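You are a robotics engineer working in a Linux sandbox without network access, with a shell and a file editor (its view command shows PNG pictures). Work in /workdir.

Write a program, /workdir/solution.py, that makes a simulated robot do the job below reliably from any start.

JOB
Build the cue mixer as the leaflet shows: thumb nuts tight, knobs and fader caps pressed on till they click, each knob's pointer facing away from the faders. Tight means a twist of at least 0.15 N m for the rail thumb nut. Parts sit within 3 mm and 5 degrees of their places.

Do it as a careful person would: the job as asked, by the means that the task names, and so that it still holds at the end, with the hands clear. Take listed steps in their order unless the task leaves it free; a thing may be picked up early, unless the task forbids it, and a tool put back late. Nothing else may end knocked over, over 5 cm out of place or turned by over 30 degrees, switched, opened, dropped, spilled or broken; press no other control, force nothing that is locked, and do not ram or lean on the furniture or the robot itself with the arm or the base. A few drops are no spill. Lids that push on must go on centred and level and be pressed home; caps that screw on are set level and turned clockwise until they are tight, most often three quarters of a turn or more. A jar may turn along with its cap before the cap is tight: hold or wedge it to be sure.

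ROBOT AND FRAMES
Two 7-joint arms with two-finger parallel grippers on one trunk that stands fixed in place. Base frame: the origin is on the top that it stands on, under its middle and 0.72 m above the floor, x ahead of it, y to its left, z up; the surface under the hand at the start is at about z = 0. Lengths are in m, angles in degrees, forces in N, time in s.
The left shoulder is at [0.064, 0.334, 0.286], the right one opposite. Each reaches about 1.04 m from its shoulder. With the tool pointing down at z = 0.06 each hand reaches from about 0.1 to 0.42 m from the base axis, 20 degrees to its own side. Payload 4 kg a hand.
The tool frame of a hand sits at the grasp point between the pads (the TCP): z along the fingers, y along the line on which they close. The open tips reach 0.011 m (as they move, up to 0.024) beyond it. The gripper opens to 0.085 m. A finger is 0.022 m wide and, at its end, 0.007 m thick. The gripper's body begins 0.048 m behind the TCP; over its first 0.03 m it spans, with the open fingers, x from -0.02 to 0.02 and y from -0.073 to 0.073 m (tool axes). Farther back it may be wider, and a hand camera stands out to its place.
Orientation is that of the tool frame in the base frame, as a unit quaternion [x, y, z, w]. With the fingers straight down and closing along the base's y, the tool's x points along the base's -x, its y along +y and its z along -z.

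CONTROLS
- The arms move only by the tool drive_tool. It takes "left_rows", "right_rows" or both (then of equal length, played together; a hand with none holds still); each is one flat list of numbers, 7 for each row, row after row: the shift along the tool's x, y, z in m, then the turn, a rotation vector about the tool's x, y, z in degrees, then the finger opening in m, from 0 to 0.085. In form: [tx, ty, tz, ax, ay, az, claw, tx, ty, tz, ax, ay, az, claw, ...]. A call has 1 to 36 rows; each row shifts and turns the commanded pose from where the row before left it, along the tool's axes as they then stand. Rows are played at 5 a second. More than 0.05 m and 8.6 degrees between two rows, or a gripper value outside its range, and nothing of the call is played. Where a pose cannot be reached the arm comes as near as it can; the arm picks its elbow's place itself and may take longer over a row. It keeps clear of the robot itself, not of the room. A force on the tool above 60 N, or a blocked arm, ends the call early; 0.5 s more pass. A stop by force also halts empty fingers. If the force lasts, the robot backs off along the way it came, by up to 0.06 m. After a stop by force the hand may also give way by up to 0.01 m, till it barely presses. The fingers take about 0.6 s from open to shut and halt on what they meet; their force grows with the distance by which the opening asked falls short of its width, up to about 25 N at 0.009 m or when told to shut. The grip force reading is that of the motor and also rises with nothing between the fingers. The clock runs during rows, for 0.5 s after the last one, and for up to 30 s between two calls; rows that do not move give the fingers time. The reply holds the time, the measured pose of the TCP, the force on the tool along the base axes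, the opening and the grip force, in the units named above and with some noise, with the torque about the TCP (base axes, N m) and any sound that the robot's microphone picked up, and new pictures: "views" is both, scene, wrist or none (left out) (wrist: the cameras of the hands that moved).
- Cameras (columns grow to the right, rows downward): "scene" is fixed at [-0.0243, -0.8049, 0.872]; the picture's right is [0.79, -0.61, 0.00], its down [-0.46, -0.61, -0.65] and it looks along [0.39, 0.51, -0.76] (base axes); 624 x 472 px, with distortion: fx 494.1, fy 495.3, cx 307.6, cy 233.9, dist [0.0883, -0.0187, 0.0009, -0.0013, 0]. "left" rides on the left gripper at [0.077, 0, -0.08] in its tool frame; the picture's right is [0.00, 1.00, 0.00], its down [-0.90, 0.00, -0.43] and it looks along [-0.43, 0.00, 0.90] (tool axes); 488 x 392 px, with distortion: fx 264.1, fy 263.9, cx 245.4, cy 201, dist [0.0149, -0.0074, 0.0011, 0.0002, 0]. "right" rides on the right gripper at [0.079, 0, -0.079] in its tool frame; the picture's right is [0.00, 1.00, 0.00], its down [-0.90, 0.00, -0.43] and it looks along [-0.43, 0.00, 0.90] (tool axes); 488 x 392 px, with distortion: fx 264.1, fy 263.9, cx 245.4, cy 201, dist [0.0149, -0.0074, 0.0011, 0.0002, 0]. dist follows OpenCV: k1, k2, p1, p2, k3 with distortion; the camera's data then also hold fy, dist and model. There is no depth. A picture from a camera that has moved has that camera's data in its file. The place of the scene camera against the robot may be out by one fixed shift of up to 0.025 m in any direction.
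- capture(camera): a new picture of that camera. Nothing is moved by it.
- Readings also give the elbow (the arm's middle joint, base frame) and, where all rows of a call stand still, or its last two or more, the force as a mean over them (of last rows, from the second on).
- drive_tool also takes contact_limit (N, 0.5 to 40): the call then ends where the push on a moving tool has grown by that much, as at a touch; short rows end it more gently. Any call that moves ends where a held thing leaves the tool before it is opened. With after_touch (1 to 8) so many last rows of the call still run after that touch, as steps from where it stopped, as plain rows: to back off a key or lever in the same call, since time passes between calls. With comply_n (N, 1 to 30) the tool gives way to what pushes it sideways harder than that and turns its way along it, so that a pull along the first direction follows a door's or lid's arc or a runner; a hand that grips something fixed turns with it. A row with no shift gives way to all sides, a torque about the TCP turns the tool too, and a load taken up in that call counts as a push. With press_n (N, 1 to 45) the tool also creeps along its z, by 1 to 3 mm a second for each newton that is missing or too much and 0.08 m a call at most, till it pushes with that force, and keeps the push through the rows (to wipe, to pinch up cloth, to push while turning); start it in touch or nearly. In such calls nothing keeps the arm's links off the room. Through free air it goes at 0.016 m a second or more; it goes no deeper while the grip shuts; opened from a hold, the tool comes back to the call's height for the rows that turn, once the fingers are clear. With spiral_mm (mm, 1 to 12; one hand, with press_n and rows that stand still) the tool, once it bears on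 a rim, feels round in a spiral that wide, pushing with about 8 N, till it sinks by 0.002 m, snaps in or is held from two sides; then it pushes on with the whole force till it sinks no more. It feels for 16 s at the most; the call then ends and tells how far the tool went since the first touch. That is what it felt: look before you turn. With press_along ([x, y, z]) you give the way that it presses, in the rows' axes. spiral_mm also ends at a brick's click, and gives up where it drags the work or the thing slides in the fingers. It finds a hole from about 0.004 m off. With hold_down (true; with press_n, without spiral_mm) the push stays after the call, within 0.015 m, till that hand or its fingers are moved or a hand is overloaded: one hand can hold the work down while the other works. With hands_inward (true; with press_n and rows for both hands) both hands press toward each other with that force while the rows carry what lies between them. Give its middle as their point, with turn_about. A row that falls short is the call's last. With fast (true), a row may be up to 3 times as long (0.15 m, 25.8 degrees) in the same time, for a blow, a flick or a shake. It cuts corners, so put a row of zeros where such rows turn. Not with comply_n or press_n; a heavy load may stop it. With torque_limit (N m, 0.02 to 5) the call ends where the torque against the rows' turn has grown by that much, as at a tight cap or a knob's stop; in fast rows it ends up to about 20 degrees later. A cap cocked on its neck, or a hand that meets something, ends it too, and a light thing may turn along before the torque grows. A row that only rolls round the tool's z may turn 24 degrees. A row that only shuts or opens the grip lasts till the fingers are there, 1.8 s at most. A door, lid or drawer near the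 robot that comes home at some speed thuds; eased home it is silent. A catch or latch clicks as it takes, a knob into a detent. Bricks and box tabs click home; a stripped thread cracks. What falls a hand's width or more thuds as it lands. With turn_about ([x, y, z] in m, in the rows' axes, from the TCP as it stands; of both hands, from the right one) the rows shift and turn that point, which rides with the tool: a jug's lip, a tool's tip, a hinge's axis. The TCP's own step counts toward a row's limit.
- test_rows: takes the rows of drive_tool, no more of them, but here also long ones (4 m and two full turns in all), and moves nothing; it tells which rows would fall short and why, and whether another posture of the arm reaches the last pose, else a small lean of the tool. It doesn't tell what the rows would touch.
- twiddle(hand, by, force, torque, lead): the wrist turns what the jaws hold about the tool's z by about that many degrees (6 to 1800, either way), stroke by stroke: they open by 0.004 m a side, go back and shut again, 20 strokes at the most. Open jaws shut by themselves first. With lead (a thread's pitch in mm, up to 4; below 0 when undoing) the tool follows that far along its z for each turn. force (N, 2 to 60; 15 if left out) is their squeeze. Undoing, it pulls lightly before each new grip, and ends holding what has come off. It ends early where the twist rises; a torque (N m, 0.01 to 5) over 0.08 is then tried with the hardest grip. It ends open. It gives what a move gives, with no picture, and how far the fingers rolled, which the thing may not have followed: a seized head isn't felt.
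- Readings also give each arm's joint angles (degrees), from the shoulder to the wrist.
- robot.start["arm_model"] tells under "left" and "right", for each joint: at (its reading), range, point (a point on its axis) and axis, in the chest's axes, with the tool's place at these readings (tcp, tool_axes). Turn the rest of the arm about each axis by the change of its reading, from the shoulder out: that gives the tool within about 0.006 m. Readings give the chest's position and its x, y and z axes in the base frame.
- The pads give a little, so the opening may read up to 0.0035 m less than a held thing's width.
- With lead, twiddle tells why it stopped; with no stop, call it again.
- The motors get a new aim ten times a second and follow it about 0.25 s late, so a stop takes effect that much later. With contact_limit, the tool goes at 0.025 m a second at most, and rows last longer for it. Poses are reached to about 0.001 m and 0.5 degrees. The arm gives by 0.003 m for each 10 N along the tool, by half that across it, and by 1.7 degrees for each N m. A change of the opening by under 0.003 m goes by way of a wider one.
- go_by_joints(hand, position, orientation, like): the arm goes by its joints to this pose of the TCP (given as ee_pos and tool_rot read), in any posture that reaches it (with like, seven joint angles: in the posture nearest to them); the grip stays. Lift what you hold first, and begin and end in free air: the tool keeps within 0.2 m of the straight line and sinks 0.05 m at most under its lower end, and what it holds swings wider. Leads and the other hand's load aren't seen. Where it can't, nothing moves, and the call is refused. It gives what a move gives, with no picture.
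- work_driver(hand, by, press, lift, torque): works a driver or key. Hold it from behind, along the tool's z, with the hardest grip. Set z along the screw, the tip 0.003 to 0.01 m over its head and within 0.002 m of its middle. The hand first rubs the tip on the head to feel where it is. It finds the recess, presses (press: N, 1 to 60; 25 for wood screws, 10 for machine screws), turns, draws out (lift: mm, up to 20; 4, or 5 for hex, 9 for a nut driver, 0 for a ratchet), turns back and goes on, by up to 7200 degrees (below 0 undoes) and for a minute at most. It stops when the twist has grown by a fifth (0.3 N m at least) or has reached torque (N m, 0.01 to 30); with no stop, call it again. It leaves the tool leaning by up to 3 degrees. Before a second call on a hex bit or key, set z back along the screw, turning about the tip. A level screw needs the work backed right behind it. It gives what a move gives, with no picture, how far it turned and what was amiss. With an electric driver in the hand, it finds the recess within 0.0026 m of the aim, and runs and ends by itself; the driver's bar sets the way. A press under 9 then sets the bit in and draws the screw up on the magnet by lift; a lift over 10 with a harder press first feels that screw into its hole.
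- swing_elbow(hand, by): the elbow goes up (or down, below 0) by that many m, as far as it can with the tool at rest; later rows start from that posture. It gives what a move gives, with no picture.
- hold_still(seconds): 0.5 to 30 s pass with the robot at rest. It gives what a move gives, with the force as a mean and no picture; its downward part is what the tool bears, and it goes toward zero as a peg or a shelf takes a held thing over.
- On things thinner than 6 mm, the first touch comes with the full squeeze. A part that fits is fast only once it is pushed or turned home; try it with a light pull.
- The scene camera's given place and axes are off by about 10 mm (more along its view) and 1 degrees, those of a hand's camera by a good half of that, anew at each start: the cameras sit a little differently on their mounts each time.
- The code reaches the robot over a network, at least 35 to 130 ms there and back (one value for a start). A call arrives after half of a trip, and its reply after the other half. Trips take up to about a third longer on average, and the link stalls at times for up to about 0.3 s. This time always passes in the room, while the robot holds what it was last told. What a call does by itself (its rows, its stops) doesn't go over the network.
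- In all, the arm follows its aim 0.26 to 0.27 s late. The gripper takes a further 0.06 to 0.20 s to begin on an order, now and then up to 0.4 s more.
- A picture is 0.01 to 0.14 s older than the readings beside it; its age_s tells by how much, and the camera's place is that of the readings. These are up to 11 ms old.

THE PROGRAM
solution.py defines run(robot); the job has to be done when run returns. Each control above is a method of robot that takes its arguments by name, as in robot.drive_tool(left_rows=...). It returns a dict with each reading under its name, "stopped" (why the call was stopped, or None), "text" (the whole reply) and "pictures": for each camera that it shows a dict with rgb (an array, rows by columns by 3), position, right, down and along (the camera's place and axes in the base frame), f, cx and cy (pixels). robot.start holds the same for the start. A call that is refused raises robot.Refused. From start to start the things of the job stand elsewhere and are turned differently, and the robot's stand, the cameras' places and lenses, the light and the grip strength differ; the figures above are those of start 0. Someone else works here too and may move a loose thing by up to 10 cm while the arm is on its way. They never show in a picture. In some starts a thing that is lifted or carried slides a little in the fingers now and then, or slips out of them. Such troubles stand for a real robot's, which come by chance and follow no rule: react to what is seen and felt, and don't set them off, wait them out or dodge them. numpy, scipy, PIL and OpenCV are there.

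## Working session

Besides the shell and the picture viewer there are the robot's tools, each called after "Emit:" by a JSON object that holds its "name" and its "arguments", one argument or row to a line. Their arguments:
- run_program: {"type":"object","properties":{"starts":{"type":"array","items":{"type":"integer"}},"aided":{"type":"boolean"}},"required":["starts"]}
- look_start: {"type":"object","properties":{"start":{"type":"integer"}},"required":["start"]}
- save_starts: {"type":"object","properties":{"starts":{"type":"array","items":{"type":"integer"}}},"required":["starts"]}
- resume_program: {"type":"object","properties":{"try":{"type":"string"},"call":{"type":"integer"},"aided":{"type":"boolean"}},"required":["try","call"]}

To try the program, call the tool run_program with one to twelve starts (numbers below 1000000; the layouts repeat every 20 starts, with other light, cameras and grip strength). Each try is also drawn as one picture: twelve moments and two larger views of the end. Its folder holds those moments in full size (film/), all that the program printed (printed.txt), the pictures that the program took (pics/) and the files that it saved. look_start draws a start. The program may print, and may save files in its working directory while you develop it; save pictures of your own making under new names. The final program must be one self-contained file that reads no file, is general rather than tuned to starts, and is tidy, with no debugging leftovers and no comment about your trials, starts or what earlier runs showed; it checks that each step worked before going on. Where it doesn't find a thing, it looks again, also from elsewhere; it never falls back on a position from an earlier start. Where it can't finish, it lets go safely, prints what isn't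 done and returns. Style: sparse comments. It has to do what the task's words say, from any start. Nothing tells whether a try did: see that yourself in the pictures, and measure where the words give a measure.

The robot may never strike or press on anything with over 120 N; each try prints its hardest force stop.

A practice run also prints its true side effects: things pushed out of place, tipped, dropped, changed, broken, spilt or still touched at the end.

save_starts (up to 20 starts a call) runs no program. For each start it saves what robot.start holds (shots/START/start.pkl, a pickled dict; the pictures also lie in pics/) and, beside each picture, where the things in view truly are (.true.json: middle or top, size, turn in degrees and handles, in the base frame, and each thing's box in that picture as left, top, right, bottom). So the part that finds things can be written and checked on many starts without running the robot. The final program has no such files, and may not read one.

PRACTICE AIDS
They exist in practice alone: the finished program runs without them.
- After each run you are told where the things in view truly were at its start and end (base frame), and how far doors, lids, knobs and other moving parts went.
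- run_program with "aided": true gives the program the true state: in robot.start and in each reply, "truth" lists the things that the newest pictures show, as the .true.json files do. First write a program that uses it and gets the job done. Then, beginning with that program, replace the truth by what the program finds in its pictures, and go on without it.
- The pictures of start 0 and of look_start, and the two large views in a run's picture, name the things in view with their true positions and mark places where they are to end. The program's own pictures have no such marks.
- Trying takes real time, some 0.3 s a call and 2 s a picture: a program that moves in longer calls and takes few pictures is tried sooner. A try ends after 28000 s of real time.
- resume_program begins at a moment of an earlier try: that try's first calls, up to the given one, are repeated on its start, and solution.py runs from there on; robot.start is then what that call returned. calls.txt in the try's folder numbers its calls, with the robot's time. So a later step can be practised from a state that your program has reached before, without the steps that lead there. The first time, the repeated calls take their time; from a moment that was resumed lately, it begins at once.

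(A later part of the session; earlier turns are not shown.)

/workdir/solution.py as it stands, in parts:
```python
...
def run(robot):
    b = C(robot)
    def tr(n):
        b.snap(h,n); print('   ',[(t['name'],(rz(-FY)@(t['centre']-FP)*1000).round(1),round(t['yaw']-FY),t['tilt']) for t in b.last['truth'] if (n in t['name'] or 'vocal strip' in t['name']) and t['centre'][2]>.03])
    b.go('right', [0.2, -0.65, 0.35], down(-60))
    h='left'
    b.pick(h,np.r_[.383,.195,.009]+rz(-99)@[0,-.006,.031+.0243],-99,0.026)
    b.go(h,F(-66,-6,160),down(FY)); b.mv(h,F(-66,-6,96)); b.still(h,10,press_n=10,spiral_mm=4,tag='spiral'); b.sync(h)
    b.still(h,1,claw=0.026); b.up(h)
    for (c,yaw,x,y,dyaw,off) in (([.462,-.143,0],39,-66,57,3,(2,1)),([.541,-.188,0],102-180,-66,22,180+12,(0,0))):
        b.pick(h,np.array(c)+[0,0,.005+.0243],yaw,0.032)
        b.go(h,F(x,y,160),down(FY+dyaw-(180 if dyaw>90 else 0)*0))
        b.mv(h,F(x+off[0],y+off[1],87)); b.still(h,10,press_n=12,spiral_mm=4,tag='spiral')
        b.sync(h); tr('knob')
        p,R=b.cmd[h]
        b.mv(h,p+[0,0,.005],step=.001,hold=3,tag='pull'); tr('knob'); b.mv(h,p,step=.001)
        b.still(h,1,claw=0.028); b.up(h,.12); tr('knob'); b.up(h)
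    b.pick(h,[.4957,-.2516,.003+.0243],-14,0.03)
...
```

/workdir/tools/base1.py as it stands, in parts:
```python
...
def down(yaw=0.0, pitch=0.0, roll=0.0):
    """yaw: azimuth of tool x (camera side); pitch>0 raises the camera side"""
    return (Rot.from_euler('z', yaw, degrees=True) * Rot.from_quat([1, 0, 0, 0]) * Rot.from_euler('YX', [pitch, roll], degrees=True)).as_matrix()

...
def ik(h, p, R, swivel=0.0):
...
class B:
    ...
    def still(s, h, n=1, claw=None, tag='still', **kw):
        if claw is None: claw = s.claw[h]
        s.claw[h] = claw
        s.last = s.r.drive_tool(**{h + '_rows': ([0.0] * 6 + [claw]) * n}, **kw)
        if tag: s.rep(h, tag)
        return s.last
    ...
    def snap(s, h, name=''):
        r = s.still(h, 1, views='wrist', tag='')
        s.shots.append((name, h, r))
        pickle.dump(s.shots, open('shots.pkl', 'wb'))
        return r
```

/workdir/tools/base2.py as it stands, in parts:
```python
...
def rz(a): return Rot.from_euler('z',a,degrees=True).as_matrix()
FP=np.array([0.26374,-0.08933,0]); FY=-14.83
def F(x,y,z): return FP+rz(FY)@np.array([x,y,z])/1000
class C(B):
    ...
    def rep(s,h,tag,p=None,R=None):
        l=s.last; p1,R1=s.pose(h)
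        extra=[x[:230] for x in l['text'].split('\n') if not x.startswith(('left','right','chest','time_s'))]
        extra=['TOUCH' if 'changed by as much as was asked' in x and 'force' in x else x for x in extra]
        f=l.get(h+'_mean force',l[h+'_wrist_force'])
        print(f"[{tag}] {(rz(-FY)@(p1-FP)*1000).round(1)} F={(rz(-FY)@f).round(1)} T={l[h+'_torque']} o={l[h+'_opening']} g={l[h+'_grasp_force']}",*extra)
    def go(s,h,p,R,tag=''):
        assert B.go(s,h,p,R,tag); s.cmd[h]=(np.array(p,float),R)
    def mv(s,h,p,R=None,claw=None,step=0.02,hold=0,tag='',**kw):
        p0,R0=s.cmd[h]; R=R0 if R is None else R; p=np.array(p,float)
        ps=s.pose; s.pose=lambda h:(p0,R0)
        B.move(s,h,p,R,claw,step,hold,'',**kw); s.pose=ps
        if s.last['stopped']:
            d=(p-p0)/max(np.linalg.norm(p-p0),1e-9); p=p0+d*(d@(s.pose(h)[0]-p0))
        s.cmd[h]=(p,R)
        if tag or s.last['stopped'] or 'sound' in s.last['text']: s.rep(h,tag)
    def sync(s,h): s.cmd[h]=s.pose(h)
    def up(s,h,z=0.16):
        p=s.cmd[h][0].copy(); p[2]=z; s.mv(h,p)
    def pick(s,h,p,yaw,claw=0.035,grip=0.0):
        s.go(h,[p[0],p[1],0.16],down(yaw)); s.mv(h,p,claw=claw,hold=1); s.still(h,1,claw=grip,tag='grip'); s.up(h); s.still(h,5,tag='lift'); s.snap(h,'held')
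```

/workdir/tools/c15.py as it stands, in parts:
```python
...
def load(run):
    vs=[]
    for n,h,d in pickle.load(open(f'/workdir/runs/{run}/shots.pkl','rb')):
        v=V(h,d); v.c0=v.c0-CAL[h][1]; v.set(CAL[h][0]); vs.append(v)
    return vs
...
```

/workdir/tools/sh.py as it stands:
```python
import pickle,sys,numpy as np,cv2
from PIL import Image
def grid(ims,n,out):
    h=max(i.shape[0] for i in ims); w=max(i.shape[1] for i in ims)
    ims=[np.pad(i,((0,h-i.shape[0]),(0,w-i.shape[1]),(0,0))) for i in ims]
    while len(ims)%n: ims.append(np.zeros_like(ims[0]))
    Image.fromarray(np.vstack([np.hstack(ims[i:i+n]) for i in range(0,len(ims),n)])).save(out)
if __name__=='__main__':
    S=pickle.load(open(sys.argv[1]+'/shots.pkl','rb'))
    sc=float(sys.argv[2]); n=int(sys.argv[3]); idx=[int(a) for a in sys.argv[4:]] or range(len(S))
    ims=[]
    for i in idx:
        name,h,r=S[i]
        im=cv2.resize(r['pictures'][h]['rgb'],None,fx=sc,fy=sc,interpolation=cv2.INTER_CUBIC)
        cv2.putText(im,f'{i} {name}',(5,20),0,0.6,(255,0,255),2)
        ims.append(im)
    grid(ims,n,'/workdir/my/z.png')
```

Emit:
{"name": "run_program", "arguments": {
  "starts": [15],
  "aided": true
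}}

```text
start 15: the program crashed; ended at 76 s after 29 calls; force stops 0; side effects: none; picture: runs/012_start15/film.png
truly, at the start (base frame, m): mixer frame middle [0.264, -0.089, 0.03], turned -15.0 degrees; vocal strip middle [0.383, 0.195, 0.031], turned -99.0 degrees; guitar strip middle [0.365, 0.414, 0.027], turned -141.0 degrees; drum strip middle [0.553, -0.045, 0.022], turned -14.0 degrees; master strip middle [0.35, 0.273, 0.031], turned -101.0 degrees; clamp rail middle [0.434, -0.405, 0.021], turned -90.0 degrees; clamp rail middle [0.474, -0.405, 0.021], turned -90.0 degrees; rail thumb nut middle [0.406, -0.593, 0.008], turned -71.0 degrees; rail thumb nut middle [0.274, -0.561, 0.008], turned -63.0 degrees; rail thumb nut middle [0.188, -0.417, 0.008], turned -16.0 degrees; rail thumb nut middle [0.292, -0.449, 0.017], turned 148.0 degrees; vocal knob middle [0.462, -0.143, 0.009], turned 39.0 degrees; guitar knob middle [0.541, -0.188, 0.009], turned 102.0 degrees; drum knob middle [0.234, -0.251, 0.009], turned -79.0 degrees; vocal knob middle [0.161, -0.252, 0.009], turned 89.0 degrees; guitar knob middle [0.262, -0.49, 0.018], turned -137.0 degrees
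truly, at the end (base frame, m): mixer frame middle [0.264, -0.089, 0.03], turned -15.0 degrees; vocal strip middle [0.2, -0.072, 0.034], turned -15.0 degrees; guitar strip middle [0.365, 0.414, 0.027], turned -141.0 degrees; master strip middle [0.35, 0.273, 0.031], turned -101.0 degrees; clamp rail middle [0.434, -0.405, 0.021], turned -90.0 degrees; clamp rail middle [0.474, -0.405, 0.021], turned -90.0 degrees; rail thumb nut middle [0.406, -0.593, 0.008], turned -71.0 degrees; rail thumb nut middle [0.274, -0.561, 0.008], turned -63.0 degrees; rail thumb nut middle [0.188, -0.417, 0.008], turned -16.0 degrees; rail thumb nut middle [0.292, -0.449, 0.017], turned 148.0 degrees; vocal knob middle [0.215, -0.017, 0.052], turned -12.0 degrees; drum knob middle [0.234, -0.251, 0.009], turned -79.0 degrees; vocal knob middle [0.161, -0.252, 0.009], turned 89.0 degrees; guitar knob middle [0.262, -0.49, 0.018], turned -137.0 degrees; drum knob middle [0.335, -0.482, 0.018], turned 71.0 degrees; guitar fader cap middle [0.495, -0.251, 0.007], turned -105.0 degrees
[grip] [ 36.7 304.4  64.8] F=[0.2 0.2 0.3] T=[0.0, -0.07, 0.0] o=0.0119 g=41.4
[lift] [ 35.2 304.4 160.5] F=[ 0.   0.1 -1.7] T=[0.05, 0.01, -0.02] o=0.0119 g=41.8
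[spiral] [-65.3  -4.9  67.1] F=[ 0.2 -0.2  5.4] T=[-0.14, -0.01, 0.09] o=0.0119 g=42.2 the left tool went since the first touch: [0.0011, 0.0011, -0.0006]
[still] [-65.4  -6.1  67.4] F=[-0.3 -1.6 -0.7] T=[-0.01, 0.04, 0.02] o=0.026 g=0.1
[grip] [204.8  -1.7  29.2] F=[-0.   0.   0.1] T=[-0.02, -0.01, 0.02] o=0.0183 g=41.4
[lift] [205.9  -0.7 159.6] F=[ 0.1 -0.1 -0. ] T=[0.01, 0.02, 0.0] o=0.0183 g=41.7
[spiral] [-65.9  57.8  72.5] F=[-2.4  0.9  4.2] T=[0.03, 0.02, 0.0] o=0.0183 g=42.5 the left tool went since the first touch: [-0.0006, 0.0005, -0.0008] heard: snap stopped in row 10 (left hand): it sank and bears again, or is held from two sides; the commanded pose is now the measured one
    [('vocal strip', array([-66.1,   0.4,  34. ]), 0, 0), ('vocal knob', array([-65.6,  57.4,  52. ]), 3, 0)]
[pull] [-66.2  57.6  76.4] F=[ 0.1 -0.3 -1.9] T=[0.04, 0.0, 0.0] o=0.0183 g=42.3
    [('vocal strip', array([-66.1,   0.4,  38. ]), 0, 0), ('vocal knob', array([-65.6,  57.4,  56. ]), 3, 0)]
[still] [-66.   57.9  72.4] F=[0.2 0.4 0.1] T=[0.0, 0.01, 0.0] o=0.0286 g=0.1
    [('vocal strip', array([-66.1,   0.4,  34. ]), 0, 0), ('vocal knob', array([-65.6,  57.4,  52. ]), 3, 0)]
no ik left [ 0.541 -0.188  0.16 ] [47.1211 69.7976  0.     13.2246  0.     96.9777 30.8789]
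Traceback (most recent call last):
  File "solution.py", line 13, in run
    b.pick(h,np.array(c)+[0,0,.005+.0243],yaw,0.032)
    ~~~~~~^^^^^^^^^^^^^^^^^^^^^^^^^^^^^^^^^^^^^^^^^^
  File "/workdir/tools/base2.py", line 29, in pick
    s.go(h,[p[0],p[1],0.16],down(yaw)); s.mv(h,p,claw=claw,hold=1); s.still(h,1,claw=grip,tag='grip'); s.up(h); s.still(h,5,tag='lift'); s.snap(h,'held')
    ~~~~^^^^^^^^^^^^^^^^^^^^^^^^^^^^^^
  File "/workdir/tools/base2.py", line 16, in go
    assert B.go(s,h,p,R,tag); s.cmd[h]=(np.array(p,float),R)
           ~~~~^^^^^^^^^^^^^
AssertionError
```

```bash
cd /workdir; sed -i 's/(\[.541,-.188,0\],102-180,-66,22,180+12,(0,0))/([.234,-.251,0],-79,-66,22,25,(0,0))/' solution.py; grep -n "234" solution.py
```

```text
12:    for (c,yaw,x,y,dyaw,off) in (([.462,-.143,0],39,-66,57,3,(2,1)),([.234,-.251,0],-79,-66,22,25,(0,0))):
```

Emit:
{"name": "run_program", "arguments": {
  "starts": [15],
  "aided": true
}}

```text
start 15: the program crashed; ended at 122 s after 46 calls; force stops 0; side effects: none; picture: runs/013_start15/film.png
truly, at the start (base frame, m): mixer frame middle [0.264, -0.089, 0.03], turned -15.0 degrees; vocal strip middle [0.383, 0.195, 0.031], turned -99.0 degrees; guitar strip middle [0.365, 0.414, 0.027], turned -141.0 degrees; drum strip middle [0.553, -0.045, 0.022], turned -14.0 degrees; master strip middle [0.35, 0.273, 0.031], turned -101.0 degrees; clamp rail middle [0.434, -0.405, 0.021], turned -90.0 degrees; clamp rail middle [0.474, -0.405, 0.021], turned -90.0 degrees; rail thumb nut middle [0.406, -0.593, 0.008], turned -71.0 degrees; rail thumb nut middle [0.274, -0.561, 0.008], turned -63.0 degrees; rail thumb nut middle [0.188, -0.417, 0.008], turned -16.0 degrees; rail thumb nut middle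 [0.292, -0.449, 0.017], turned 148.0 degrees; vocal knob middle [0.462, -0.143, 0.009], turned 39.0 degrees; guitar knob middle [0.541, -0.188, 0.009], turned 102.0 degrees; drum knob middle [0.234, -0.251, 0.009], turned -79.0 degrees; vocal knob middle [0.161, -0.252, 0.009], turned 89.0 degrees; guitar knob middle [0.262, -0.49, 0.018], turned -137.0 degrees
truly, at the end (base frame, m): mixer frame middle [0.264, -0.089, 0.03], turned -15.0 degrees; vocal strip middle [0.2, -0.073, 0.034], turned -15.0 degrees; guitar strip middle [0.365, 0.414, 0.027], turned -141.0 degrees; master strip middle [0.35, 0.273, 0.031], turned -101.0 degrees; clamp rail middle [0.434, -0.405, 0.021], turned -90.0 degrees; clamp rail middle [0.474, -0.405, 0.021], turned -90.0 degrees; rail thumb nut middle [0.406, -0.593, 0.008], turned -71.0 degrees; rail thumb nut middle [0.274, -0.561, 0.008], turned -63.0 degrees; rail thumb nut middle [0.188, -0.417, 0.008], turned -16.0 degrees; rail thumb nut middle [0.292, -0.449, 0.017], turned 148.0 degrees; vocal knob middle [0.215, -0.018, 0.052], turned -12.0 degrees; drum knob middle [0.205, -0.051, 0.052], turned 9.0 degrees; vocal knob middle [0.161, -0.252, 0.009], turned 89.0 degrees; guitar knob middle [0.262, -0.49, 0.018], turned -137.0 degrees; drum knob middle [0.335, -0.482, 0.018], turned 71.0 degrees; guitar fader cap middle [0.495, -0.251, 0.007], turned -105.0 degrees
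ft tool went since the first touch: [-0.0003, 0.0002, -0.0008] heard: snap stopped in row 10 (left hand): it sank and bears again, or is held from two sides; the commanded pose is now the measured one
    [('vocal strip', array([-66.1,   0.4,  34. ]), 0, 0), ('vocal knob', array([-65.6,  57.4,  52. ]), 3, 0)]
[pull] [-66.1  57.3  76.1] F=[ 0.1 -0.7 -2. ] T=[0.02, 0.0, 0.01] o=0.0186 g=42.3
    [('vocal strip', array([-66.1,   0.4,  37. ]), 0, 0), ('vocal knob', array([-65.6,  57.4,  56. ]), 3, 0)]
[still] [-65.5  57.6  72.4] F=[-0.1 -0.3  0.2] T=[0.03, 0.05, 0.02] o=0.0284 g=0.0
    [('vocal strip', array([-66.1,   0.4,  34. ]), 0, 0), ('vocal knob', array([-65.6,  57.4,  52. ]), 3, 0)]
[grip] [  12.8 -164.2   30.6] F=[-0.1 -0.2 -0.1] T=[0.0, -0.03, 0.0] o=0.0184 g=41.9
[lift] [  11.5 -164.4  160.7] F=[-0.2 -0.2 -0.4] T=[-0.02, 0.02, -0.03] o=0.0184 g=41.3
[spiral] [-65.3  23.   73.5] F=[-0.4 -0.2  7.6] T=[0.01, -0.02, -0.02] o=0.0184 g=41.7 the left tool went since the first touch: [0.0002, 0.0001, 0.0]
    [('vocal strip', array([-66.1,   0.4,  34. ]), 0, 0), ('vocal knob', array([-65.6,  57.4,  52. ]), 3, 0), ('drum knob', array([-65.6,  22.3,  52. ]), 25, 0)]
[pull] [-66.1  22.   74.6] F=[-0.2  0.2  0.1] T=[0.01, -0.01, 0.01] o=0.0184 g=40.9
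    [('vocal strip', array([-66.1,   0.4,  34. ]), 0, 0), ('vocal knob', array([-66.6,  57.2,  52. ]), 4, 0), ('drum knob', array([-66.6,  22. ,  53. ]), 25, 0)]
[still] [-65.9  22.3  74.1] F=[-0.6  0.6  1.2] T=[0.04, 0.04, 0.0] o=0.0279 g=0.0
    [('vocal strip', array([-65.8,  -0.5,  34. ]), 0, 0), ('vocal knob', array([-65.4,  56.5,  52. ]), 3, 0), ('drum knob', array([-66.6,  22. ,  52. ]), 24, 0)]
no ik left [ 0.4957 -0.2516  0.16  ] None
Traceback (most recent call last):
  File "solution.py", line 20, in run
    b.pick(h,[.4957,-.2516,.003+.0243],-14,0.03)
    ~~~~~~^^^^^^^^^^^^^^^^^^^^^^^^^^^^^^^^^^^^^^
  File "/workdir/tools/base2.py", line 29, in pick
    s.go(h,[p[0],p[1],0.16],down(yaw)); s.mv(h,p,claw=claw,hold=1); s.still(h,1,claw=grip,tag='grip'); s.up(h); s.still(h,5,tag='lift'); s.snap(h,'held')
    ~~~~^^^^^^^^^^^^^^^^^^^^^^^^^^^^^^
  File "/workdir/tools/base2.py", line 16, in go
    assert B.go(s,h,p,R,tag); s.cmd[h]=(np.array(p,float),R)
           ~~~~^^^^^^^^^^^^^
AssertionError
```

```bash
cd /workdir; cat > solution.py <<'E'
import sys; sys.path.insert(0,'/workdir/tools')
from base2 import *
def run(robot):
    b = C(robot)
    def tr(n):
        b.snap(h,n); print('   ',[(t['name'],(rz(-FY)@(t['centre']-FP)*1000).round(1),round(t['yaw']-FY),t['tilt']) for t in b.last['truth'] if (n in t['name']) and t['centre'][2]>.03])
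    b.go('right', [0.2, -0.65, 0.35], down(-60))
    h='left'
    b.pick(h,np.r_[.383,.195,.009]+rz(-99)@[0,-.006,.031+.0243],-99,0.026)
    b.go(h,F(-66,-6,160),down(FY)); b.mv(h,F(-66,-6,96)); b.still(h,10,press_n=10,spiral_mm=4,tag=''); b.sync(h)
    b.still(h,1,claw=0.026); b.up(h)
    for (c,yaw,x,y,dyaw,off) in (([.462,-.143,0],39,-66,57,30,(0,0)),):
        b.pick(h,np.array(c)+[0,0,.005+.0243],yaw,0.032)
        b.go(h,F(x,y,160),down(FY+dyaw))
        b.mv(h,F(x+off[0],y+off[1],87)); b.still(h,10,press_n=12,spiral_mm=4,tag='spiral')
        b.sync(h); tr('knob')
        for i in range(14):
            if 'snap' in b.last['text']: break
            p,R=b.cmd[h]; b.mv(h,p,rz(-2.5)@R); b.still(h,5,press_n=12,tag='');b.sync(h)
        b.rep(h,'turned')
        b.still(h,1,claw=0.028); b.up(h,.12); tr('knob'); b.up(h)
    b.go('left', [0.3, 0.35, 0.25], down(-60)); h='right'
    b.go(h,[.44,-.25,.14],down(0,20)); b.snap(h,'cap'); print([t for t in b.last['truth'] if 'cap' in t['name']])
    b.pick(h,[.274,-.561,.004+.0243],-45,0.035)
    b.go(h,F(104,82,160),down(FY+45)); b.mv(h,F(106,83,90))
    b.still(h,8,press_n=8,spiral_mm=4,tag='spiral')
    for i in range(5):
        t=time.time();b.last=robot.twiddle(hand=h,by=1800,lead=1.0,torque=0.2); b.rep(h,'tw'); print(b.last['time_s'],time.time()-t,{k:v for k,v in b.last.items() if not k.startswith(('left','right','text','chest','truth'))}); b.claw[h]=b.last[h+'_opening']; tr('nut')
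E
```

```text
(no output)
```

Emit:
{"name": "run_program", "arguments": {
  "starts": [15],
  "aided": true
}}

```text
start 15: the program ran to its end; ended at 175 s after 76 calls; force stops 0; side effects: cm frame is still touched; picture: runs/014_start15/film.png
truly, at the start (base frame, m): mixer frame middle [0.264, -0.089, 0.03], turned -15.0 degrees; vocal strip middle [0.383, 0.195, 0.031], turned -99.0 degrees; guitar strip middle [0.365, 0.414, 0.027], turned -141.0 degrees; drum strip middle [0.553, -0.045, 0.022], turned -14.0 degrees; master strip middle [0.35, 0.273, 0.031], turned -101.0 degrees; clamp rail middle [0.434, -0.405, 0.021], turned -90.0 degrees; clamp rail middle [0.474, -0.405, 0.021], turned -90.0 degrees; rail thumb nut middle [0.406, -0.593, 0.008], turned -71.0 degrees; rail thumb nut middle [0.274, -0.561, 0.008], turned -63.0 degrees; rail thumb nut middle [0.188, -0.417, 0.008], turned -16.0 degrees; rail thumb nut middle [0.292, -0.449, 0.017], turned 148.0 degrees; vocal knob middle [0.462, -0.143, 0.009], turned 39.0 degrees; guitar knob middle [0.541, -0.188, 0.009], turned 102.0 degrees; drum knob middle [0.234, -0.251, 0.009], turned -79.0 degrees; vocal knob middle [0.161, -0.252, 0.009], turned 89.0 degrees; guitar knob middle [0.262, -0.49, 0.018], turned -137.0 degrees
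truly, at the end (base frame, m): mixer frame middle [0.264, -0.089, 0.03], turned -15.0 degrees; vocal strip middle [0.381, 0.195, 0.031], turned -99.0 degrees; guitar strip middle [0.365, 0.414, 0.027], turned -141.0 degrees; drum strip middle [0.553, -0.045, 0.022], turned -14.0 degrees; master strip middle [0.35, 0.273, 0.031], turned -101.0 degrees; clamp rail middle [0.434, -0.405, 0.021], turned -90.0 degrees; clamp rail middle [0.474, -0.405, 0.021], turned -90.0 degrees; rail thumb nut middle [0.406, -0.593, 0.008], turned -71.0 degrees; rail thumb nut middle [0.189, -0.58, 0.008], turned -64.0 degrees; rail thumb nut middle [0.188, -0.417, 0.008], turned -16.0 degrees; rail thumb nut middle [0.292, -0.449, 0.017], turned 148.0 degrees; vocal knob middle [0.214, -0.028, 0.017], turned -19.0 degrees; guitar knob middle [0.541, -0.188, 0.009], turned 102.0 degrees; drum knob middle [0.234, -0.251, 0.009], turned -79.0 degrees; vocal knob middle [0.161, -0.252, 0.009], turned 89.0 degrees; guitar knob middle [0.262, -0.49, 0.018], turned -137.0 degrees
 o=0.0262 g=0.1
[grip] [205.3  -1.4  29. ] F=[-0.2 -0.1  0.1] T=[0.03, 0.01, 0.02] o=0.0185 g=41.2
[lift] [205.4  -1.2 159.4] F=[ 0.1 -0.  -0.2] T=[0.02, -0.01, 0.0] o=0.0185 g=41.5
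[spiral] [-66.2  47.2  37. ] F=[-0.6 -0.4  5.5] T=[-0.04, -0.01, -0.02] o=0.0185 g=41.9 the left tool went since the first touch: [-0.0021, -0.0093, -0.025] stopped in row 10 (left hand): it sank and bears again, or is held from two sides; the commanded pose is now the measured one
    []
[turned] [-64.1  45.7  37.2] F=[ 2.   0.2 12.1] T=[-0.08, 0.0, 0.02] o=0.0185 g=41.8
[still] [-64.2  42.5  37.1] F=[-0.4 -3.7 -0.5] T=[-0.01, -0.02, 0.03] o=0.0276 g=0.0
    []
[]
[grip] [ 130.3 -453.2   29. ] F=[0.1 0.1 0.1] T=[0.0, 0.01, -0.02] o=0.0 g=30.4
[lift] [ 130.9 -454.4  161.2] F=[-0.1  0.1 -0.1] T=[0.0, -0.01, 0.01] o=0.0 g=30.3
[spiral] [108.6  81.2  82.7] F=[-1.3  1.7  7.7] T=[0.08, 0.04, -0.02] o=0.0 g=30.6 the right tool went since the first touch: [0.0032, -0.0006, 0.0]
[tw] [108.4  80.   82.9] F=[-0.2  0.3  1.8] T=[0.01, -0.01, -0.03] o=0.0 g=30.9 fingers rolled: 0.0 strokes: 0 stopped: the jaws are shut, and hold nothing
163.2 3.5483291149139404 {'stopped': 'the jaws are shut, and hold nothing', 'time_s': 163.2, 'fingers rolled': 0.0, 'strokes': 0, 'pictures': {}}
    []
[tw] [108.4  80.   82.9] F=[-0.   0.1 -0.1] T=[0.01, 0.0, -0.01] o=0.0 g=30.9 fingers rolled: 0.0 strokes: 0 stopped: the jaws are shut, and hold nothing
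166.1 4.064733266830444 {'stopped': 'the jaws are shut, and hold nothing', 'time_s': 166.1, 'fingers rolled': 0.0, 'strokes': 0, 'pictures': {}}
    []
[tw] [108.4  80.   82.9] F=[-0.1 -0.1  0.1] T=[0.02, -0.01, 0.01] o=0.0 g=30.7 fingers rolled: 0.0 strokes: 0 stopped: the jaws are shut, and hold nothing
169.0 3.9340896606445312 {'stopped': 'the jaws are shut, and hold nothing', 'time_s': 169.0, 'fingers rolled': 0.0, 'strokes': 0, 'pictures': {}}
    []
[tw] [108.4  80.1  82.9] F=[ 0.1 -0.2  0.3] T=[0.0, 0.0, 0.01] o=0.0 g=30.7 fingers rolled: 0.0 strokes: 0 stopped: the jaws are shut, and hold nothing
171.8 3.8034489154815674 {'stopped': 'the jaws are shut, and hold nothing', 'time_s': 171.8, 'fingers rolled': 0.0, 'strokes': 0, 'pictures': {}}
    []
[tw] [108.4  80.1  82.9] F=[-0.1 -0.1  0.4] T=[-0.01, -0.02, -0.01] o=0.0 g=31.0 fingers rolled: 0.0 strokes: 0 stopped: the jaws are shut, and hold nothing
174.6 3.46614146232605 {'stopped': 'the jaws are shut, and hold nothing', 'time_s': 174.6, 'fingers rolled': 0.0, 'strokes': 0, 'pictures': {}}
    []
```

```bash
cd /workdir; cut -c1-250 runs/014_start15/printed.txt | head -8; head -20 runs/014_start15/calls.txt | cut -c1-200
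```

```text
[grip] [ 36.7 304.5  65. ] F=[0.1 0.5 0.2] T=[0.05, -0.01, 0.03] o=0.0122 g=42.0
[] [ 36.1 304.2 160.4] F=[-0.8 -0.   0.3] T=[-0.01, -0.01, -0.02] o=0.0 g=33.6 stopped in row 5 (left hand): the held thing left the tool; the commanded pose is now the measured one
[lift] [ 36.  304.2 160.2] F=[ 0.1 -0.2 -0.1] T=[-0.02, 0.0, 0.01] o=0.0 g=33.9
[still] [-67.4  -7.1  31.9] F=[-0.1 -0.2  0.8] T=[0.01, -0.01, 0.0] o=0.0262 g=0.1
[grip] [205.3  -1.4  29. ] F=[-0.2 -0.1  0.1] T=[0.03, 0.01, 0.02] o=0.0185 g=41.2
[lift] [205.4  -1.2 159.4] F=[ 0.1 -0.  -0.2] T=[0.02, -0.01, 0.0] o=0.0185 g=41.5
[spiral] [-66.2  47.2  37. ] F=[-0.6 -0.4  5.5] T=[-0.04, -0.01, -0.02] o=0.0185 g=41.9 the left tool went since the first touch: [-0.0021, -0.0093, -0.025] stopped in row 10 (left hand): it sank and bears again, or is held from two sides; the comman
    []
1 8.0 s go_by_joints
2 11.1 s go_by_joints
3 12.8 s drive_tool
4 14.0 s drive_tool
5 15.9 s drive_tool
6 17.5 s drive_tool
7 18.3 s drive_tool
8 25.7 s go_by_joints
9 27.0 s drive_tool
10 47.8 s drive_tool
11 49.4 s drive_tool
12 51.4 s drive_tool
13 54.2 s go_by_joints
14 56.4 s drive_tool
15 57.6 s drive_tool
16 59.5 s drive_tool
17 61.1 s drive_tool
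18 61.9 s drive_tool
19 65.1 s go_by_joints
20 66.4 s drive_tool
```

```bash
cd /workdir; cat > tools/lay.py <<'E'
import json,glob,numpy as np,cv2,sys
sys.path.insert(0,'/workdir/tools')
from sh import grid
ims=[]
SH=np.array([[.06,.33],[.06,-.33]])
for s in range(20):
    T={}
    for f in glob.glob(f'shots/{s}/pics/*.true.json'):
        for t in json.load(open(f))['things']: T[(t['name'],tuple(t['centre']))]=t
    im=np.full((250,480,3),255,np.uint8); P=lambda p:(int(240-p[1]*250),int(215-p[0]*250))
    for sh in SH:
        for r in (.05,.225,.728): cv2.circle(im,P(sh),int(r*250),(190,190,190),1)
    for t in T.values():
        a=np.radians(t['yaw']); R=np.array([[np.cos(a),-np.sin(a)],[np.sin(a),np.cos(a)]]); c=np.array(t['centre'][:2])
        pts=[P(c+R@(np.array(k)*t['size'][:2])/2) for k in ((1,1),(1,-1),(-1,-1),(-1,1))]
        cv2.polylines(im,[np.array(pts)],True,(255,0,0) if t['tilt']>3 else (0,0,0),1)
        if 'frame' in t['name']:
            st=[c+R@[i*.104,j*.082] for i in (-1,1) for j in (-1,1)]
            d=np.array([[np.linalg.norm(p-sh) for sh in SH] for p in st])
            m=np.minimum(d-.226,.728-d)
            print(s,c,t['yaw'],'margin per stud',(m.max(1)*1000).round(),'per arm',(m.min(0)*1000).round(),[(x['name'],x['tilt']) for x in T.values() if x['tilt']>10])
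    cv2.putText(im,str(s),(5,20),0,.6,(0,0,255),2); ims.append(im)
grid(ims,4,'my/z.png')
E
python3 tools/lay.py
```

```text
0 [ 0.533 -0.091] -79.0 margin per stud [233. 114. 204. 135.] per arm [-38.  86.] []
1 [ 0.352 -0.207] -42.0 margin per stud [176. 240.  89. 213.] per arm [-10. -19.] [('rail thumb nut', 51)]
2 [ 0.31  -0.336] 0.0 margin per stud [-34. 126. 139. 136.] per arm [-100.  -61.] [('drum knob', 90)]
3 [ 0.212 -0.022] -5.0 margin per stud [201. 177. 220. 237.] per arm [41. 13.] [('rail thumb nut', 46)]
4 [0.31  0.312] -87.0 margin per stud [-31. 113. 167. 131.] per arm [-44. -90.] [('rail thumb nut', 90)]
5 [0.243 0.317] 79.0 margin per stud [145. 161.  67. -46.] per arm [-97. -58.] []
6 [0.43 0.33] 178.0 margin per stud [245. 249.  56.  90.] per arm [  49. -151.] []
7 [0.319 0.318] -91.0 margin per stud [-24. 129. 155. 133.] per arm [-24. -97.] []
8 [0.266 0.316] -1.0 margin per stud [153.  -9.  98.  92.] per arm [-101.  -62.] [('vocal knob', 90)]
9 [ 0.418 -0.285] 177.0 margin per stud [246. 234. 140.  26.] per arm [-110.   26.] [('drum strip', 22)]
10 [ 0.35  -0.215] -129.0 margin per stud [223. 217. 132.  63.] per arm [ -8. -44.] [('drum knob', 90)]
11 [0.304 0.296] -112.0 margin per stud [  1. 134. 153. 155.] per arm [-63. -53.] []
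12 [0.328 0.3  ] -90.0 margin per stud [-26. 132. 170. 149.] per arm [-26. -85.] []
13 [ 0.307 -0.227] 52.0 margin per stud [ 23. 128. 173. 237.] per arm [ -5. -88.] [('rail thumb nut', 20), ('rail thumb nut', 90)]
14 [ 0.316 -0.262] 67.0 margin per stud [ 71.  58. 169. 214.] per arm [-48. -86.] []
15 [ 0.264 -0.089] -15.0 margin per stud [250. 143. 131. 238.] per arm [111. -20.] []
16 [ 0.268 -0.239] -86.0 margin per stud [242. 189.  37.  71.] per arm [ -2. -91.] [('master strip', 82)]
17 [0.577 0.312] -89.0 margin per stud [215. 124. 228. 115.] per arm [ 115. -229.] []
18 [0.46  0.342] -4.0 margin per stud [ 71.  92. 224. 211.] per arm [  71. -176.] [('guitar knob', 90)]
19 [ 0.217 -0.135] 179.0 margin per stud [240. 121. 159. 180.] per arm [ 121. -100.] [('rail thumb nut', 19), ('guitar knob', 90)]
```

View /workdir/my/z.png

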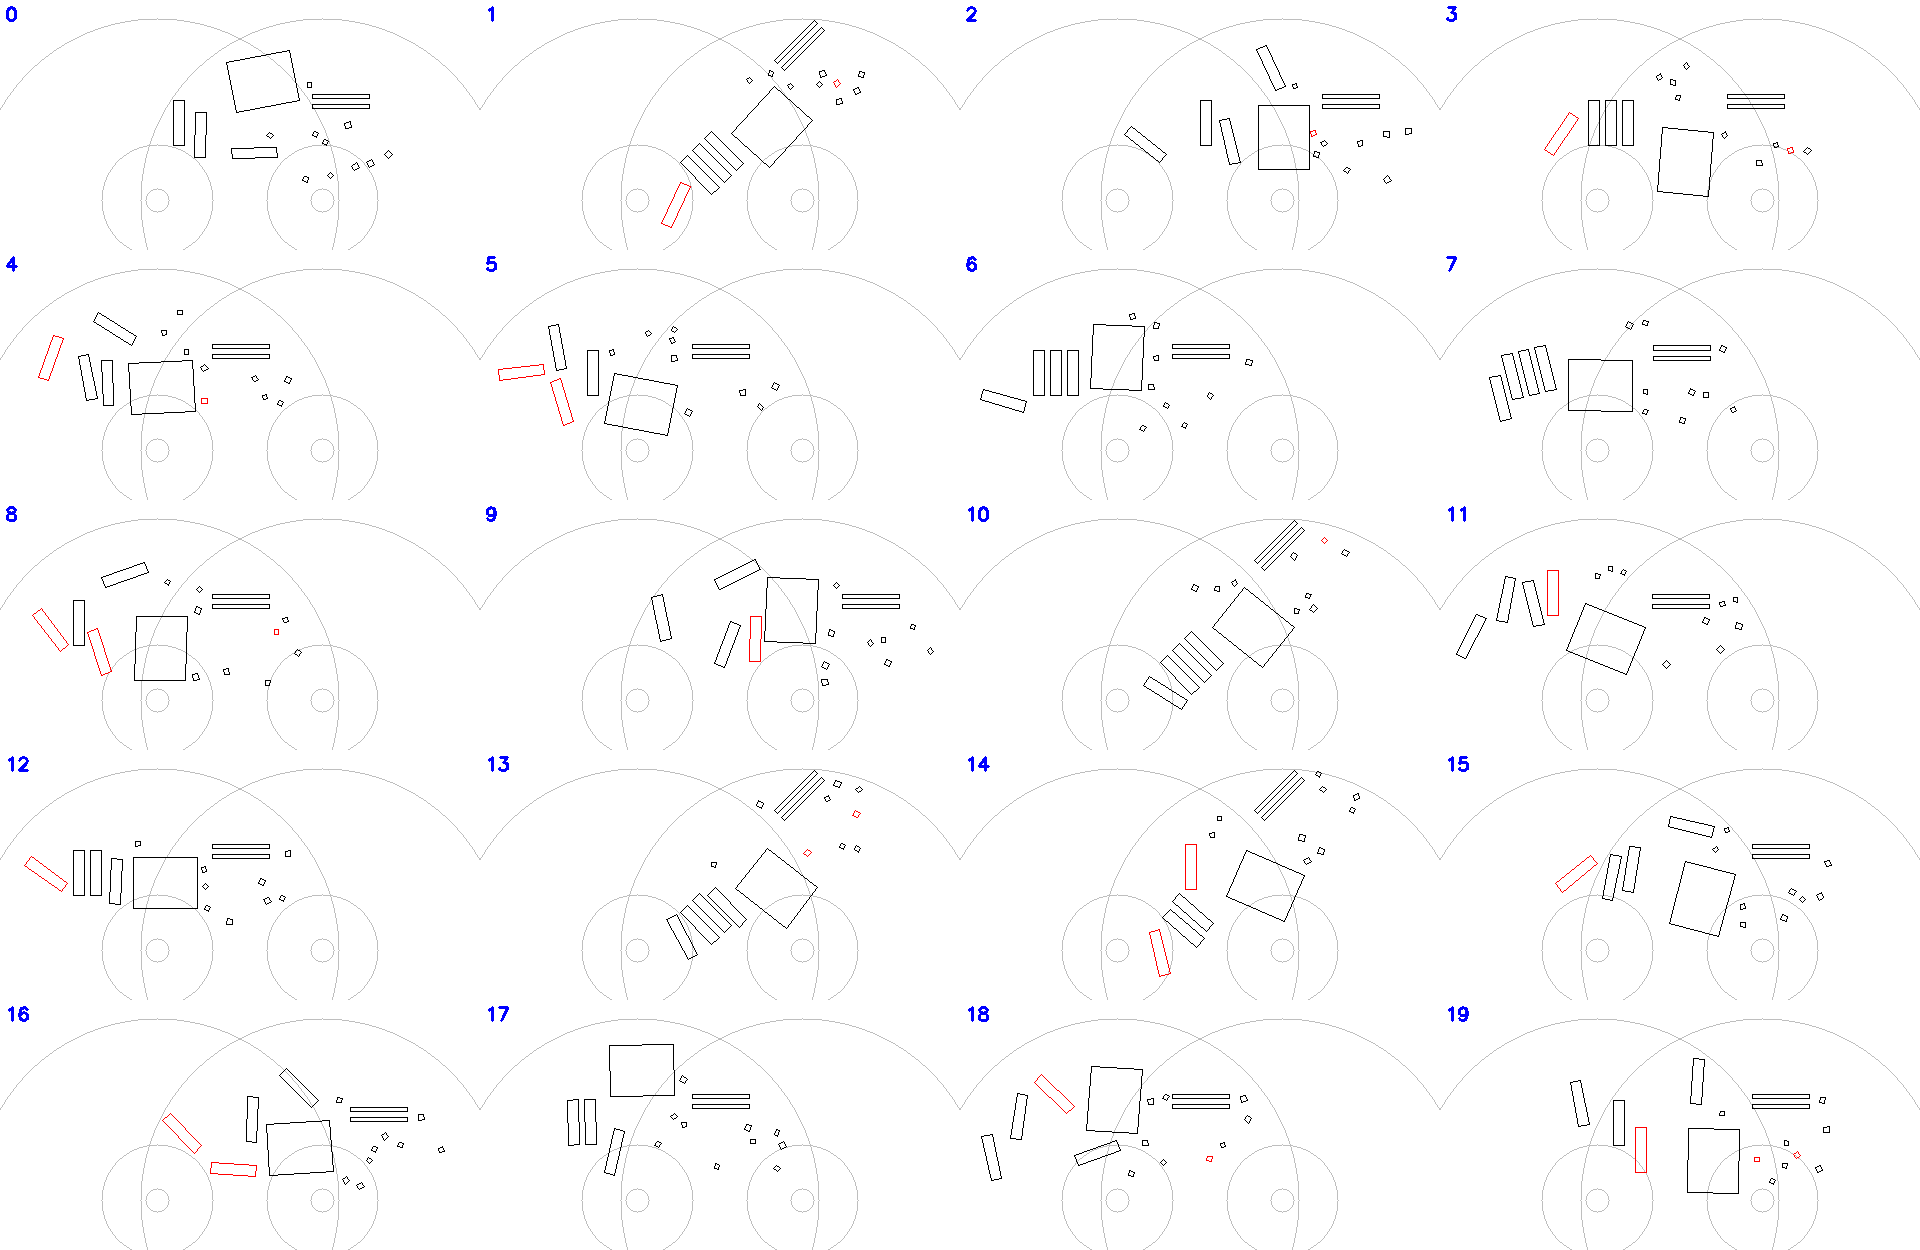

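```bash
mkdir -p /workdir/src; cd /workdir; cat > src/a_geom.py <<'E'
"""Builds the cue mixer with two arms. Lengths are in mm, angles in degrees, poses are 4x4 matrices."""
import itertools

import cv2
import numpy as np
from scipy import ndimage
from scipy.optimize import least_squares
from scipy.spatial import cKDTree
from scipy.spatial.transform import Rotation

HANDS = ("left", "right")
SIDE = {"left": 1, "right": -1}
UP = np.array([0.0, 0.0, 1.0])
norm = np.linalg.norm


# ---------------------------------------------------------------- geometry

def pose(xyz=(0, 0, 0), yaw=0.0, pitch=0.0, roll=0.0):
    xyz = np.asarray(xyz, float)
    angles = np.stack(np.broadcast_arrays(yaw, pitch, roll, xyz[..., 0])[:3], -1)
    T = np.zeros(angles.shape[:-1] + (4, 4))
    turns = Rotation.from_euler("ZYX", angles.reshape(-1, 3), degrees=True).as_matrix()
    T[..., :3, :3] = turns.reshape(angles.shape[:-1] + (3, 3))
    T[..., :3, 3] = xyz
    T[..., 3, 3] = 1
    return T


def downward(xyz, yaw, lean=0.0):
    """Tool pose with its camera side toward yaw; a positive lean raises that side."""
    return pose(xyz, yaw, -np.asarray(lean, float), 180)


def inv(T):
    return np.linalg.inv(T)


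def apply(T, X):
    X = np.asarray(X, float)
    if X.ndim == 1:
        return T[..., :3, :3] @ X + T[..., :3, 3]
    return X @ np.swapaxes(T[..., :3, :3], -1, -2) + T[..., None, :3, 3]


def shifted(T, by):
    return pose(by) @ T


def nudged(T, step):
    """T after a shift and a turn (a rotation vector) along its own axes."""
    D = np.eye(4)
    D[:3, :3] = cv2.Rodrigues(np.radians(step[3:6]))[0]
    D[:3, 3] = step[:3]
    return T @ D


def unit(v):
    return v / np.maximum(norm(v, axis=-1, keepdims=True), 1e-9)


def wrap(angle):
    return (angle + 180) % 360 - 180


def azimuth(v):
    return np.degrees(np.arctan2(v[..., 1], v[..., 0]))


def heading(angle):
    a = np.radians(angle)
    return np.stack([np.cos(a), np.sin(a), 0 * a], -1)


def angle_between(a, b):
    return np.degrees(np.arccos(np.clip((unit(a) * unit(b)).sum(-1), -1, 1)))


def turn_between(A, B):
    trace = (A[..., :3, :3] * B[..., :3, :3]).sum((-1, -2))
    return np.degrees(np.arccos(np.clip((trace - 1) / 2, -1, 1)))


def grid(*axes):
    return np.stack(np.meshgrid(*axes, indexing="ij"), -1).reshape(-1, len(axes)).astype(float)


# ---------------------------------------------------------------- arm and gripper

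SHOULDER = {h: np.array([60.0, 330.0 * SIDE[h], 286.0]) for h in HANDS}
UPPER_ARM, FOREARM, WRIST = 420.8, 314.3, 309.5
JOINT_SIGNS = {"left": [-1, 1, 1, 1, 1, 1, 1], "right": [1, 1, -1, 1, -1, 1, -1]}
JOINT_LOW = np.array([-150, -60, -1, 12, -120, -113, -160])
JOINT_HIGH = np.array([150, 110, 1, 142.5, 120, 113, 160])


def joints(hand, T):
    """Elbow-up joint angles for tool poses."""
    w = T[..., :3, 3] - WRIST * T[..., :3, 2] - SHOULDER[hand]
    reach = norm(w, axis=-1)
    bend = np.arccos(np.clip((reach ** 2 - UPPER_ARM ** 2 - FOREARM ** 2) / (2 * UPPER_ARM * FOREARM), -1, 1))
    lift = np.arccos(w[..., 2] / reach) - np.arctan2(FOREARM * np.sin(bend), UPPER_ARM + FOREARM * np.cos(bend))
    forearm = pose(yaw=azimuth(w), pitch=np.degrees(lift + bend))
    M = np.swapaxes(forearm, -1, -2) @ T
    flip = np.where(M[..., 0, 2] < 0, -1, 1)
    wrist = [np.arctan2(flip * M[..., 1, 2], flip * M[..., 0, 2]), flip * np.arccos(np.clip(M[..., 2, 2], -1, 1)),
             np.arctan2(-flip * M[..., 2, 1], flip * M[..., 2, 0])]
    return np.degrees(np.stack([np.radians(azimuth(w)), lift, 0 * lift, bend] + wrist, -1)) * JOINT_SIGNS[hand]


def slack(hand, T):
    """Degrees left to the nearest joint limit; below zero where the pose is out of reach."""
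    q = joints(hand, T)
    return np.delete(np.minimum(q - JOINT_LOW, JOINT_HIGH - q), 2, -1).min(-1)
E
cat > src/rec.py <<'E'
import pickle,time
class Recorder:
    def __init__(s,robot):
        s._r=robot; s.start=robot.start; s.Refused=robot.Refused; s._f=open('rec.pkl','wb'); s._n=0; s._t0=time.time(); s._put('start',{},robot.start)
    def _put(s,name,kw,r): pickle.dump((name,kw,r,time.time()-s._t0),s._f); s._f.flush()
    def __getattr__(s,name):
        def f(**kw):
            s._n+=1
            try: r=getattr(s._r,name)(**kw)
            except s.Refused as e:
                s._put(name,kw,str(e)); raise
            s._put(name,kw,r); return r
        return f
def load(path):
    out=[]
    with open(path+'/rec.pkl','rb') as f:
        while True:
            try: out.append(pickle.load(f))
            except Exception: return out
E
cat > solution.py <<'E'
import sys,time; sys.path.insert(0,'/workdir/src')
from a_geom import *
from rec import Recorder
def run(robot):
    robot=Recorder(robot); t0=time.time()
    def go(h,T):
        if slack(h,T)<0: print('no ik',h,joints(h,T).round()); return False
        try: r=robot.go_by_joints(hand=h,position=(T[:3,3]/1000).tolist(),orientation=Rotation.from_matrix(T[:3,:3]).as_quat().tolist(),like=joints(h,T).tolist())
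        except robot.Refused as e: print('refused',h,T[:3,3].round(),e); return False
        d=abs(np.array(r[h+'_joint angles'])-joints(h,T)).max()
        if d>12 or r['stopped']: print(h,'dq',d,r['stopped'])
        return True
    def ring(h,az,r,z): return np.r_[SHOULDER[h][:2],z]+r*heading(az*SIDE[h])
    def park(h): return go(h,downward(ring(h,85,330,360),85*SIDE[h]))
    for h in HANDS:
        dz=max(0,.38-robot.start[h+'_ee_pos'][2]); robot.drive_tool(**{h+'_rows':[0,0,-dz/6,0,0,0,0.004]*6})
    order=sorted(HANDS,key=lambda h:-SIDE[h]*robot.start[h+'_ee_pos'][1])
    park(order[0])
    for h in order[::-1]:
        A=list(zip((-72,-48,-24,0,24,48,72),(360,470,340,500,340,500,360)))
        for az,r in (A if h==order[1] else A[::-1]):
            if go(h,downward(ring(h,az,r,360),(az-90)*SIDE[h],25)): robot.drive_tool(**{h+'_rows':[0]*6+[.004]},views='wrist')
    print('real',round(t0%10000),round(time.time()-t0))
E
python3 - <<'E'
import sys; sys.path.insert(0,'/workdir/src'); sys.path.insert(0,'/workdir/tools')
from a_geom import *
import base1,pickle
for h in HANDS:
    T=downward([400,100,100],30,20); print(joints(h,T).round(1),base1.ik(h,T[:3,3]/1000,base1.down(30,20)).round(1))
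for s in range(20):
    d=pickle.load(open(f'/workdir/shots/{s}/start.pkl','rb')); print(s,d['left_ee_pos'],d['right_ee_pos'],d['left_tool_rot'],d['right_tool_rot'],d['chest position'])
E
```

```text
[  48.7   29.1    0.   117.7   36.2   34.6 -109.1] [  48.7   29.1    0.   117.7   36.2   34.6 -109.1]
[ 56.6  35.6  -0.  103.3  21.7  24.5 -45.1] [ 56.6  35.6  -0.  103.3  21.7  24.5 -45.1]
0 [0.4533, -0.0774, 0.3614] [0.4362, -0.4557, 0.2927] [0.0, 1.0, 0.0, 0.0] [0.0, 1.0, 0.0, 0.0] [0.0001, -0.0001, 0.2859]
1 [0.3739, -0.042, 0.3522] [0.4193, -0.4663, 0.3053] [0.0, 1.0, 0.0, 0.001] [0.0, 1.0, 0.0, 0.0] [-0.0001, 0.0, 0.2858]
2 [0.4572, -0.0487, 0.3616] [0.0681, -0.6802, 0.3079] [0.0, 1.0, -0.001, 0.0] [0.0, 1.0, 0.0, 0.0] [0.0, 0.0, 0.2857]
3 [0.4549, 0.0677, 0.2547] [0.4671, -0.278, 0.3356] [0.0, 1.0, 0.0, 0.0] [0.0, 1.0, 0.0, 0.001] [-0.0001, -0.0, 0.2858]
4 [0.4384, 0.4483, 0.2589] [0.3758, 0.0185, 0.3078] [0.0, 1.0, 0.0, 0.0] [0.0, 1.0, 0.001, 0.001] [0.0001, -0.0, 0.2857]
5 [0.4155, 0.5907, 0.313] [0.3756, 0.0229, 0.3431] [0.0, 1.0, 0.0, 0.0] [0.0, 1.0, 0.0, 0.0] [-0.0, -0.0001, 0.2858]
6 [0.4124, 0.4944, 0.2909] [0.376, 0.0076, 0.3219] [0.0, 1.0, 0.0, 0.0] [0.0, 1.0, 0.0, 0.0] [0.0001, -0.0001, 0.2859]
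7 [0.4523, 0.5138, 0.2911] [0.3762, 0.0087, 0.3561] [0.0, 1.0, 0.0, 0.0] [0.0, 1.0, 0.0, 0.0] [-0.0, -0.0002, 0.2859]
8 [0.4208, 0.5573, 0.3539] [0.3751, 0.0296, 0.2604] [0.0, 1.0, 0.0, 0.0] [0.0, 1.0, 0.0, 0.0] [0.0001, 0.0001, 0.2858]
9 [0.4536, -0.0757, 0.3449] [0.458, -0.523, 0.2972] [0.0, 1.0, 0.0, 0.0] [0.0, 1.0, 0.0, 0.0] [0.0, -0.0001, 0.2858]
10 [0.458, -0.0405, 0.3618] [0.348, -0.3008, 0.3578] [0.0, 1.0, -0.001, 0.001] [0.0, 1.0, 0.0, 0.0] [0.0, 0.0001, 0.2858]
11 [0.4031, 0.5021, 0.3228] [0.373, 0.0495, 0.2877] [0.0, 1.0, 0.0, 0.0] [0.0, 1.0, 0.0, 0.0] [-0.0, -0.0, 0.2858]
12 [0.4836, 0.6063, 0.2527] [0.3714, 0.0613, 0.2909] [0.0, 1.0, 0.0, 0.0] [0.0, 1.0, 0.0, 0.0] [-0.0001, 0.0001, 0.2859]
13 [0.4599, -0.0056, 0.3614] [0.4084, -0.5669, 0.2795] [0.0, 1.0, 0.0, 0.0] [0.0, 1.0, 0.0, 0.0] [0.0002, -0.0, 0.2858]
14 [0.5423, -0.0356, 0.2809] [0.4651, -0.5916, 0.2575] [0.0, 1.0, 0.0, 0.0] [0.0, 1.0, 0.0, 0.0] [0.0001, 0.0001, 0.2859]
15 [0.373, -0.0506, 0.2626] [0.4865, -0.5442, 0.2912] [-0.001, 1.0, 0.0, 0.0] [0.0, 1.0, 0.0, 0.0] [-0.0003, -0.0001, 0.2857]
16 [0.4596, -0.0095, 0.3604] [0.1691, -0.6627, 0.3519] [0.0, 1.0, 0.0, 0.0] [0.0, 1.0, 0.0, 0.0] [-0.0002, -0.0001, 0.2857]
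17 [0.4232, 0.3416, 0.3452] [0.3724, -0.0529, 0.3077] [-0.001, 1.0, 0.0, 0.001] [0.0, 1.0, -0.001, 0.001] [0.0001, -0.0, 0.2858]
18 [0.5099, 0.514, 0.2966] [0.375, 0.0292, 0.3015] [0.0, 1.0, 0.0, 0.0] [0.0, 1.0, 0.0, 0.0] [-0.0, -0.0, 0.2859]
19 [0.4536, -0.0757, 0.3614] [0.4329, -0.6022, 0.2528] [0.0, 1.0, 0.0, 0.0] [0.0, 1.0, 0.0, 0.0] [-0.0001, 0.0001, 0.2859]
```

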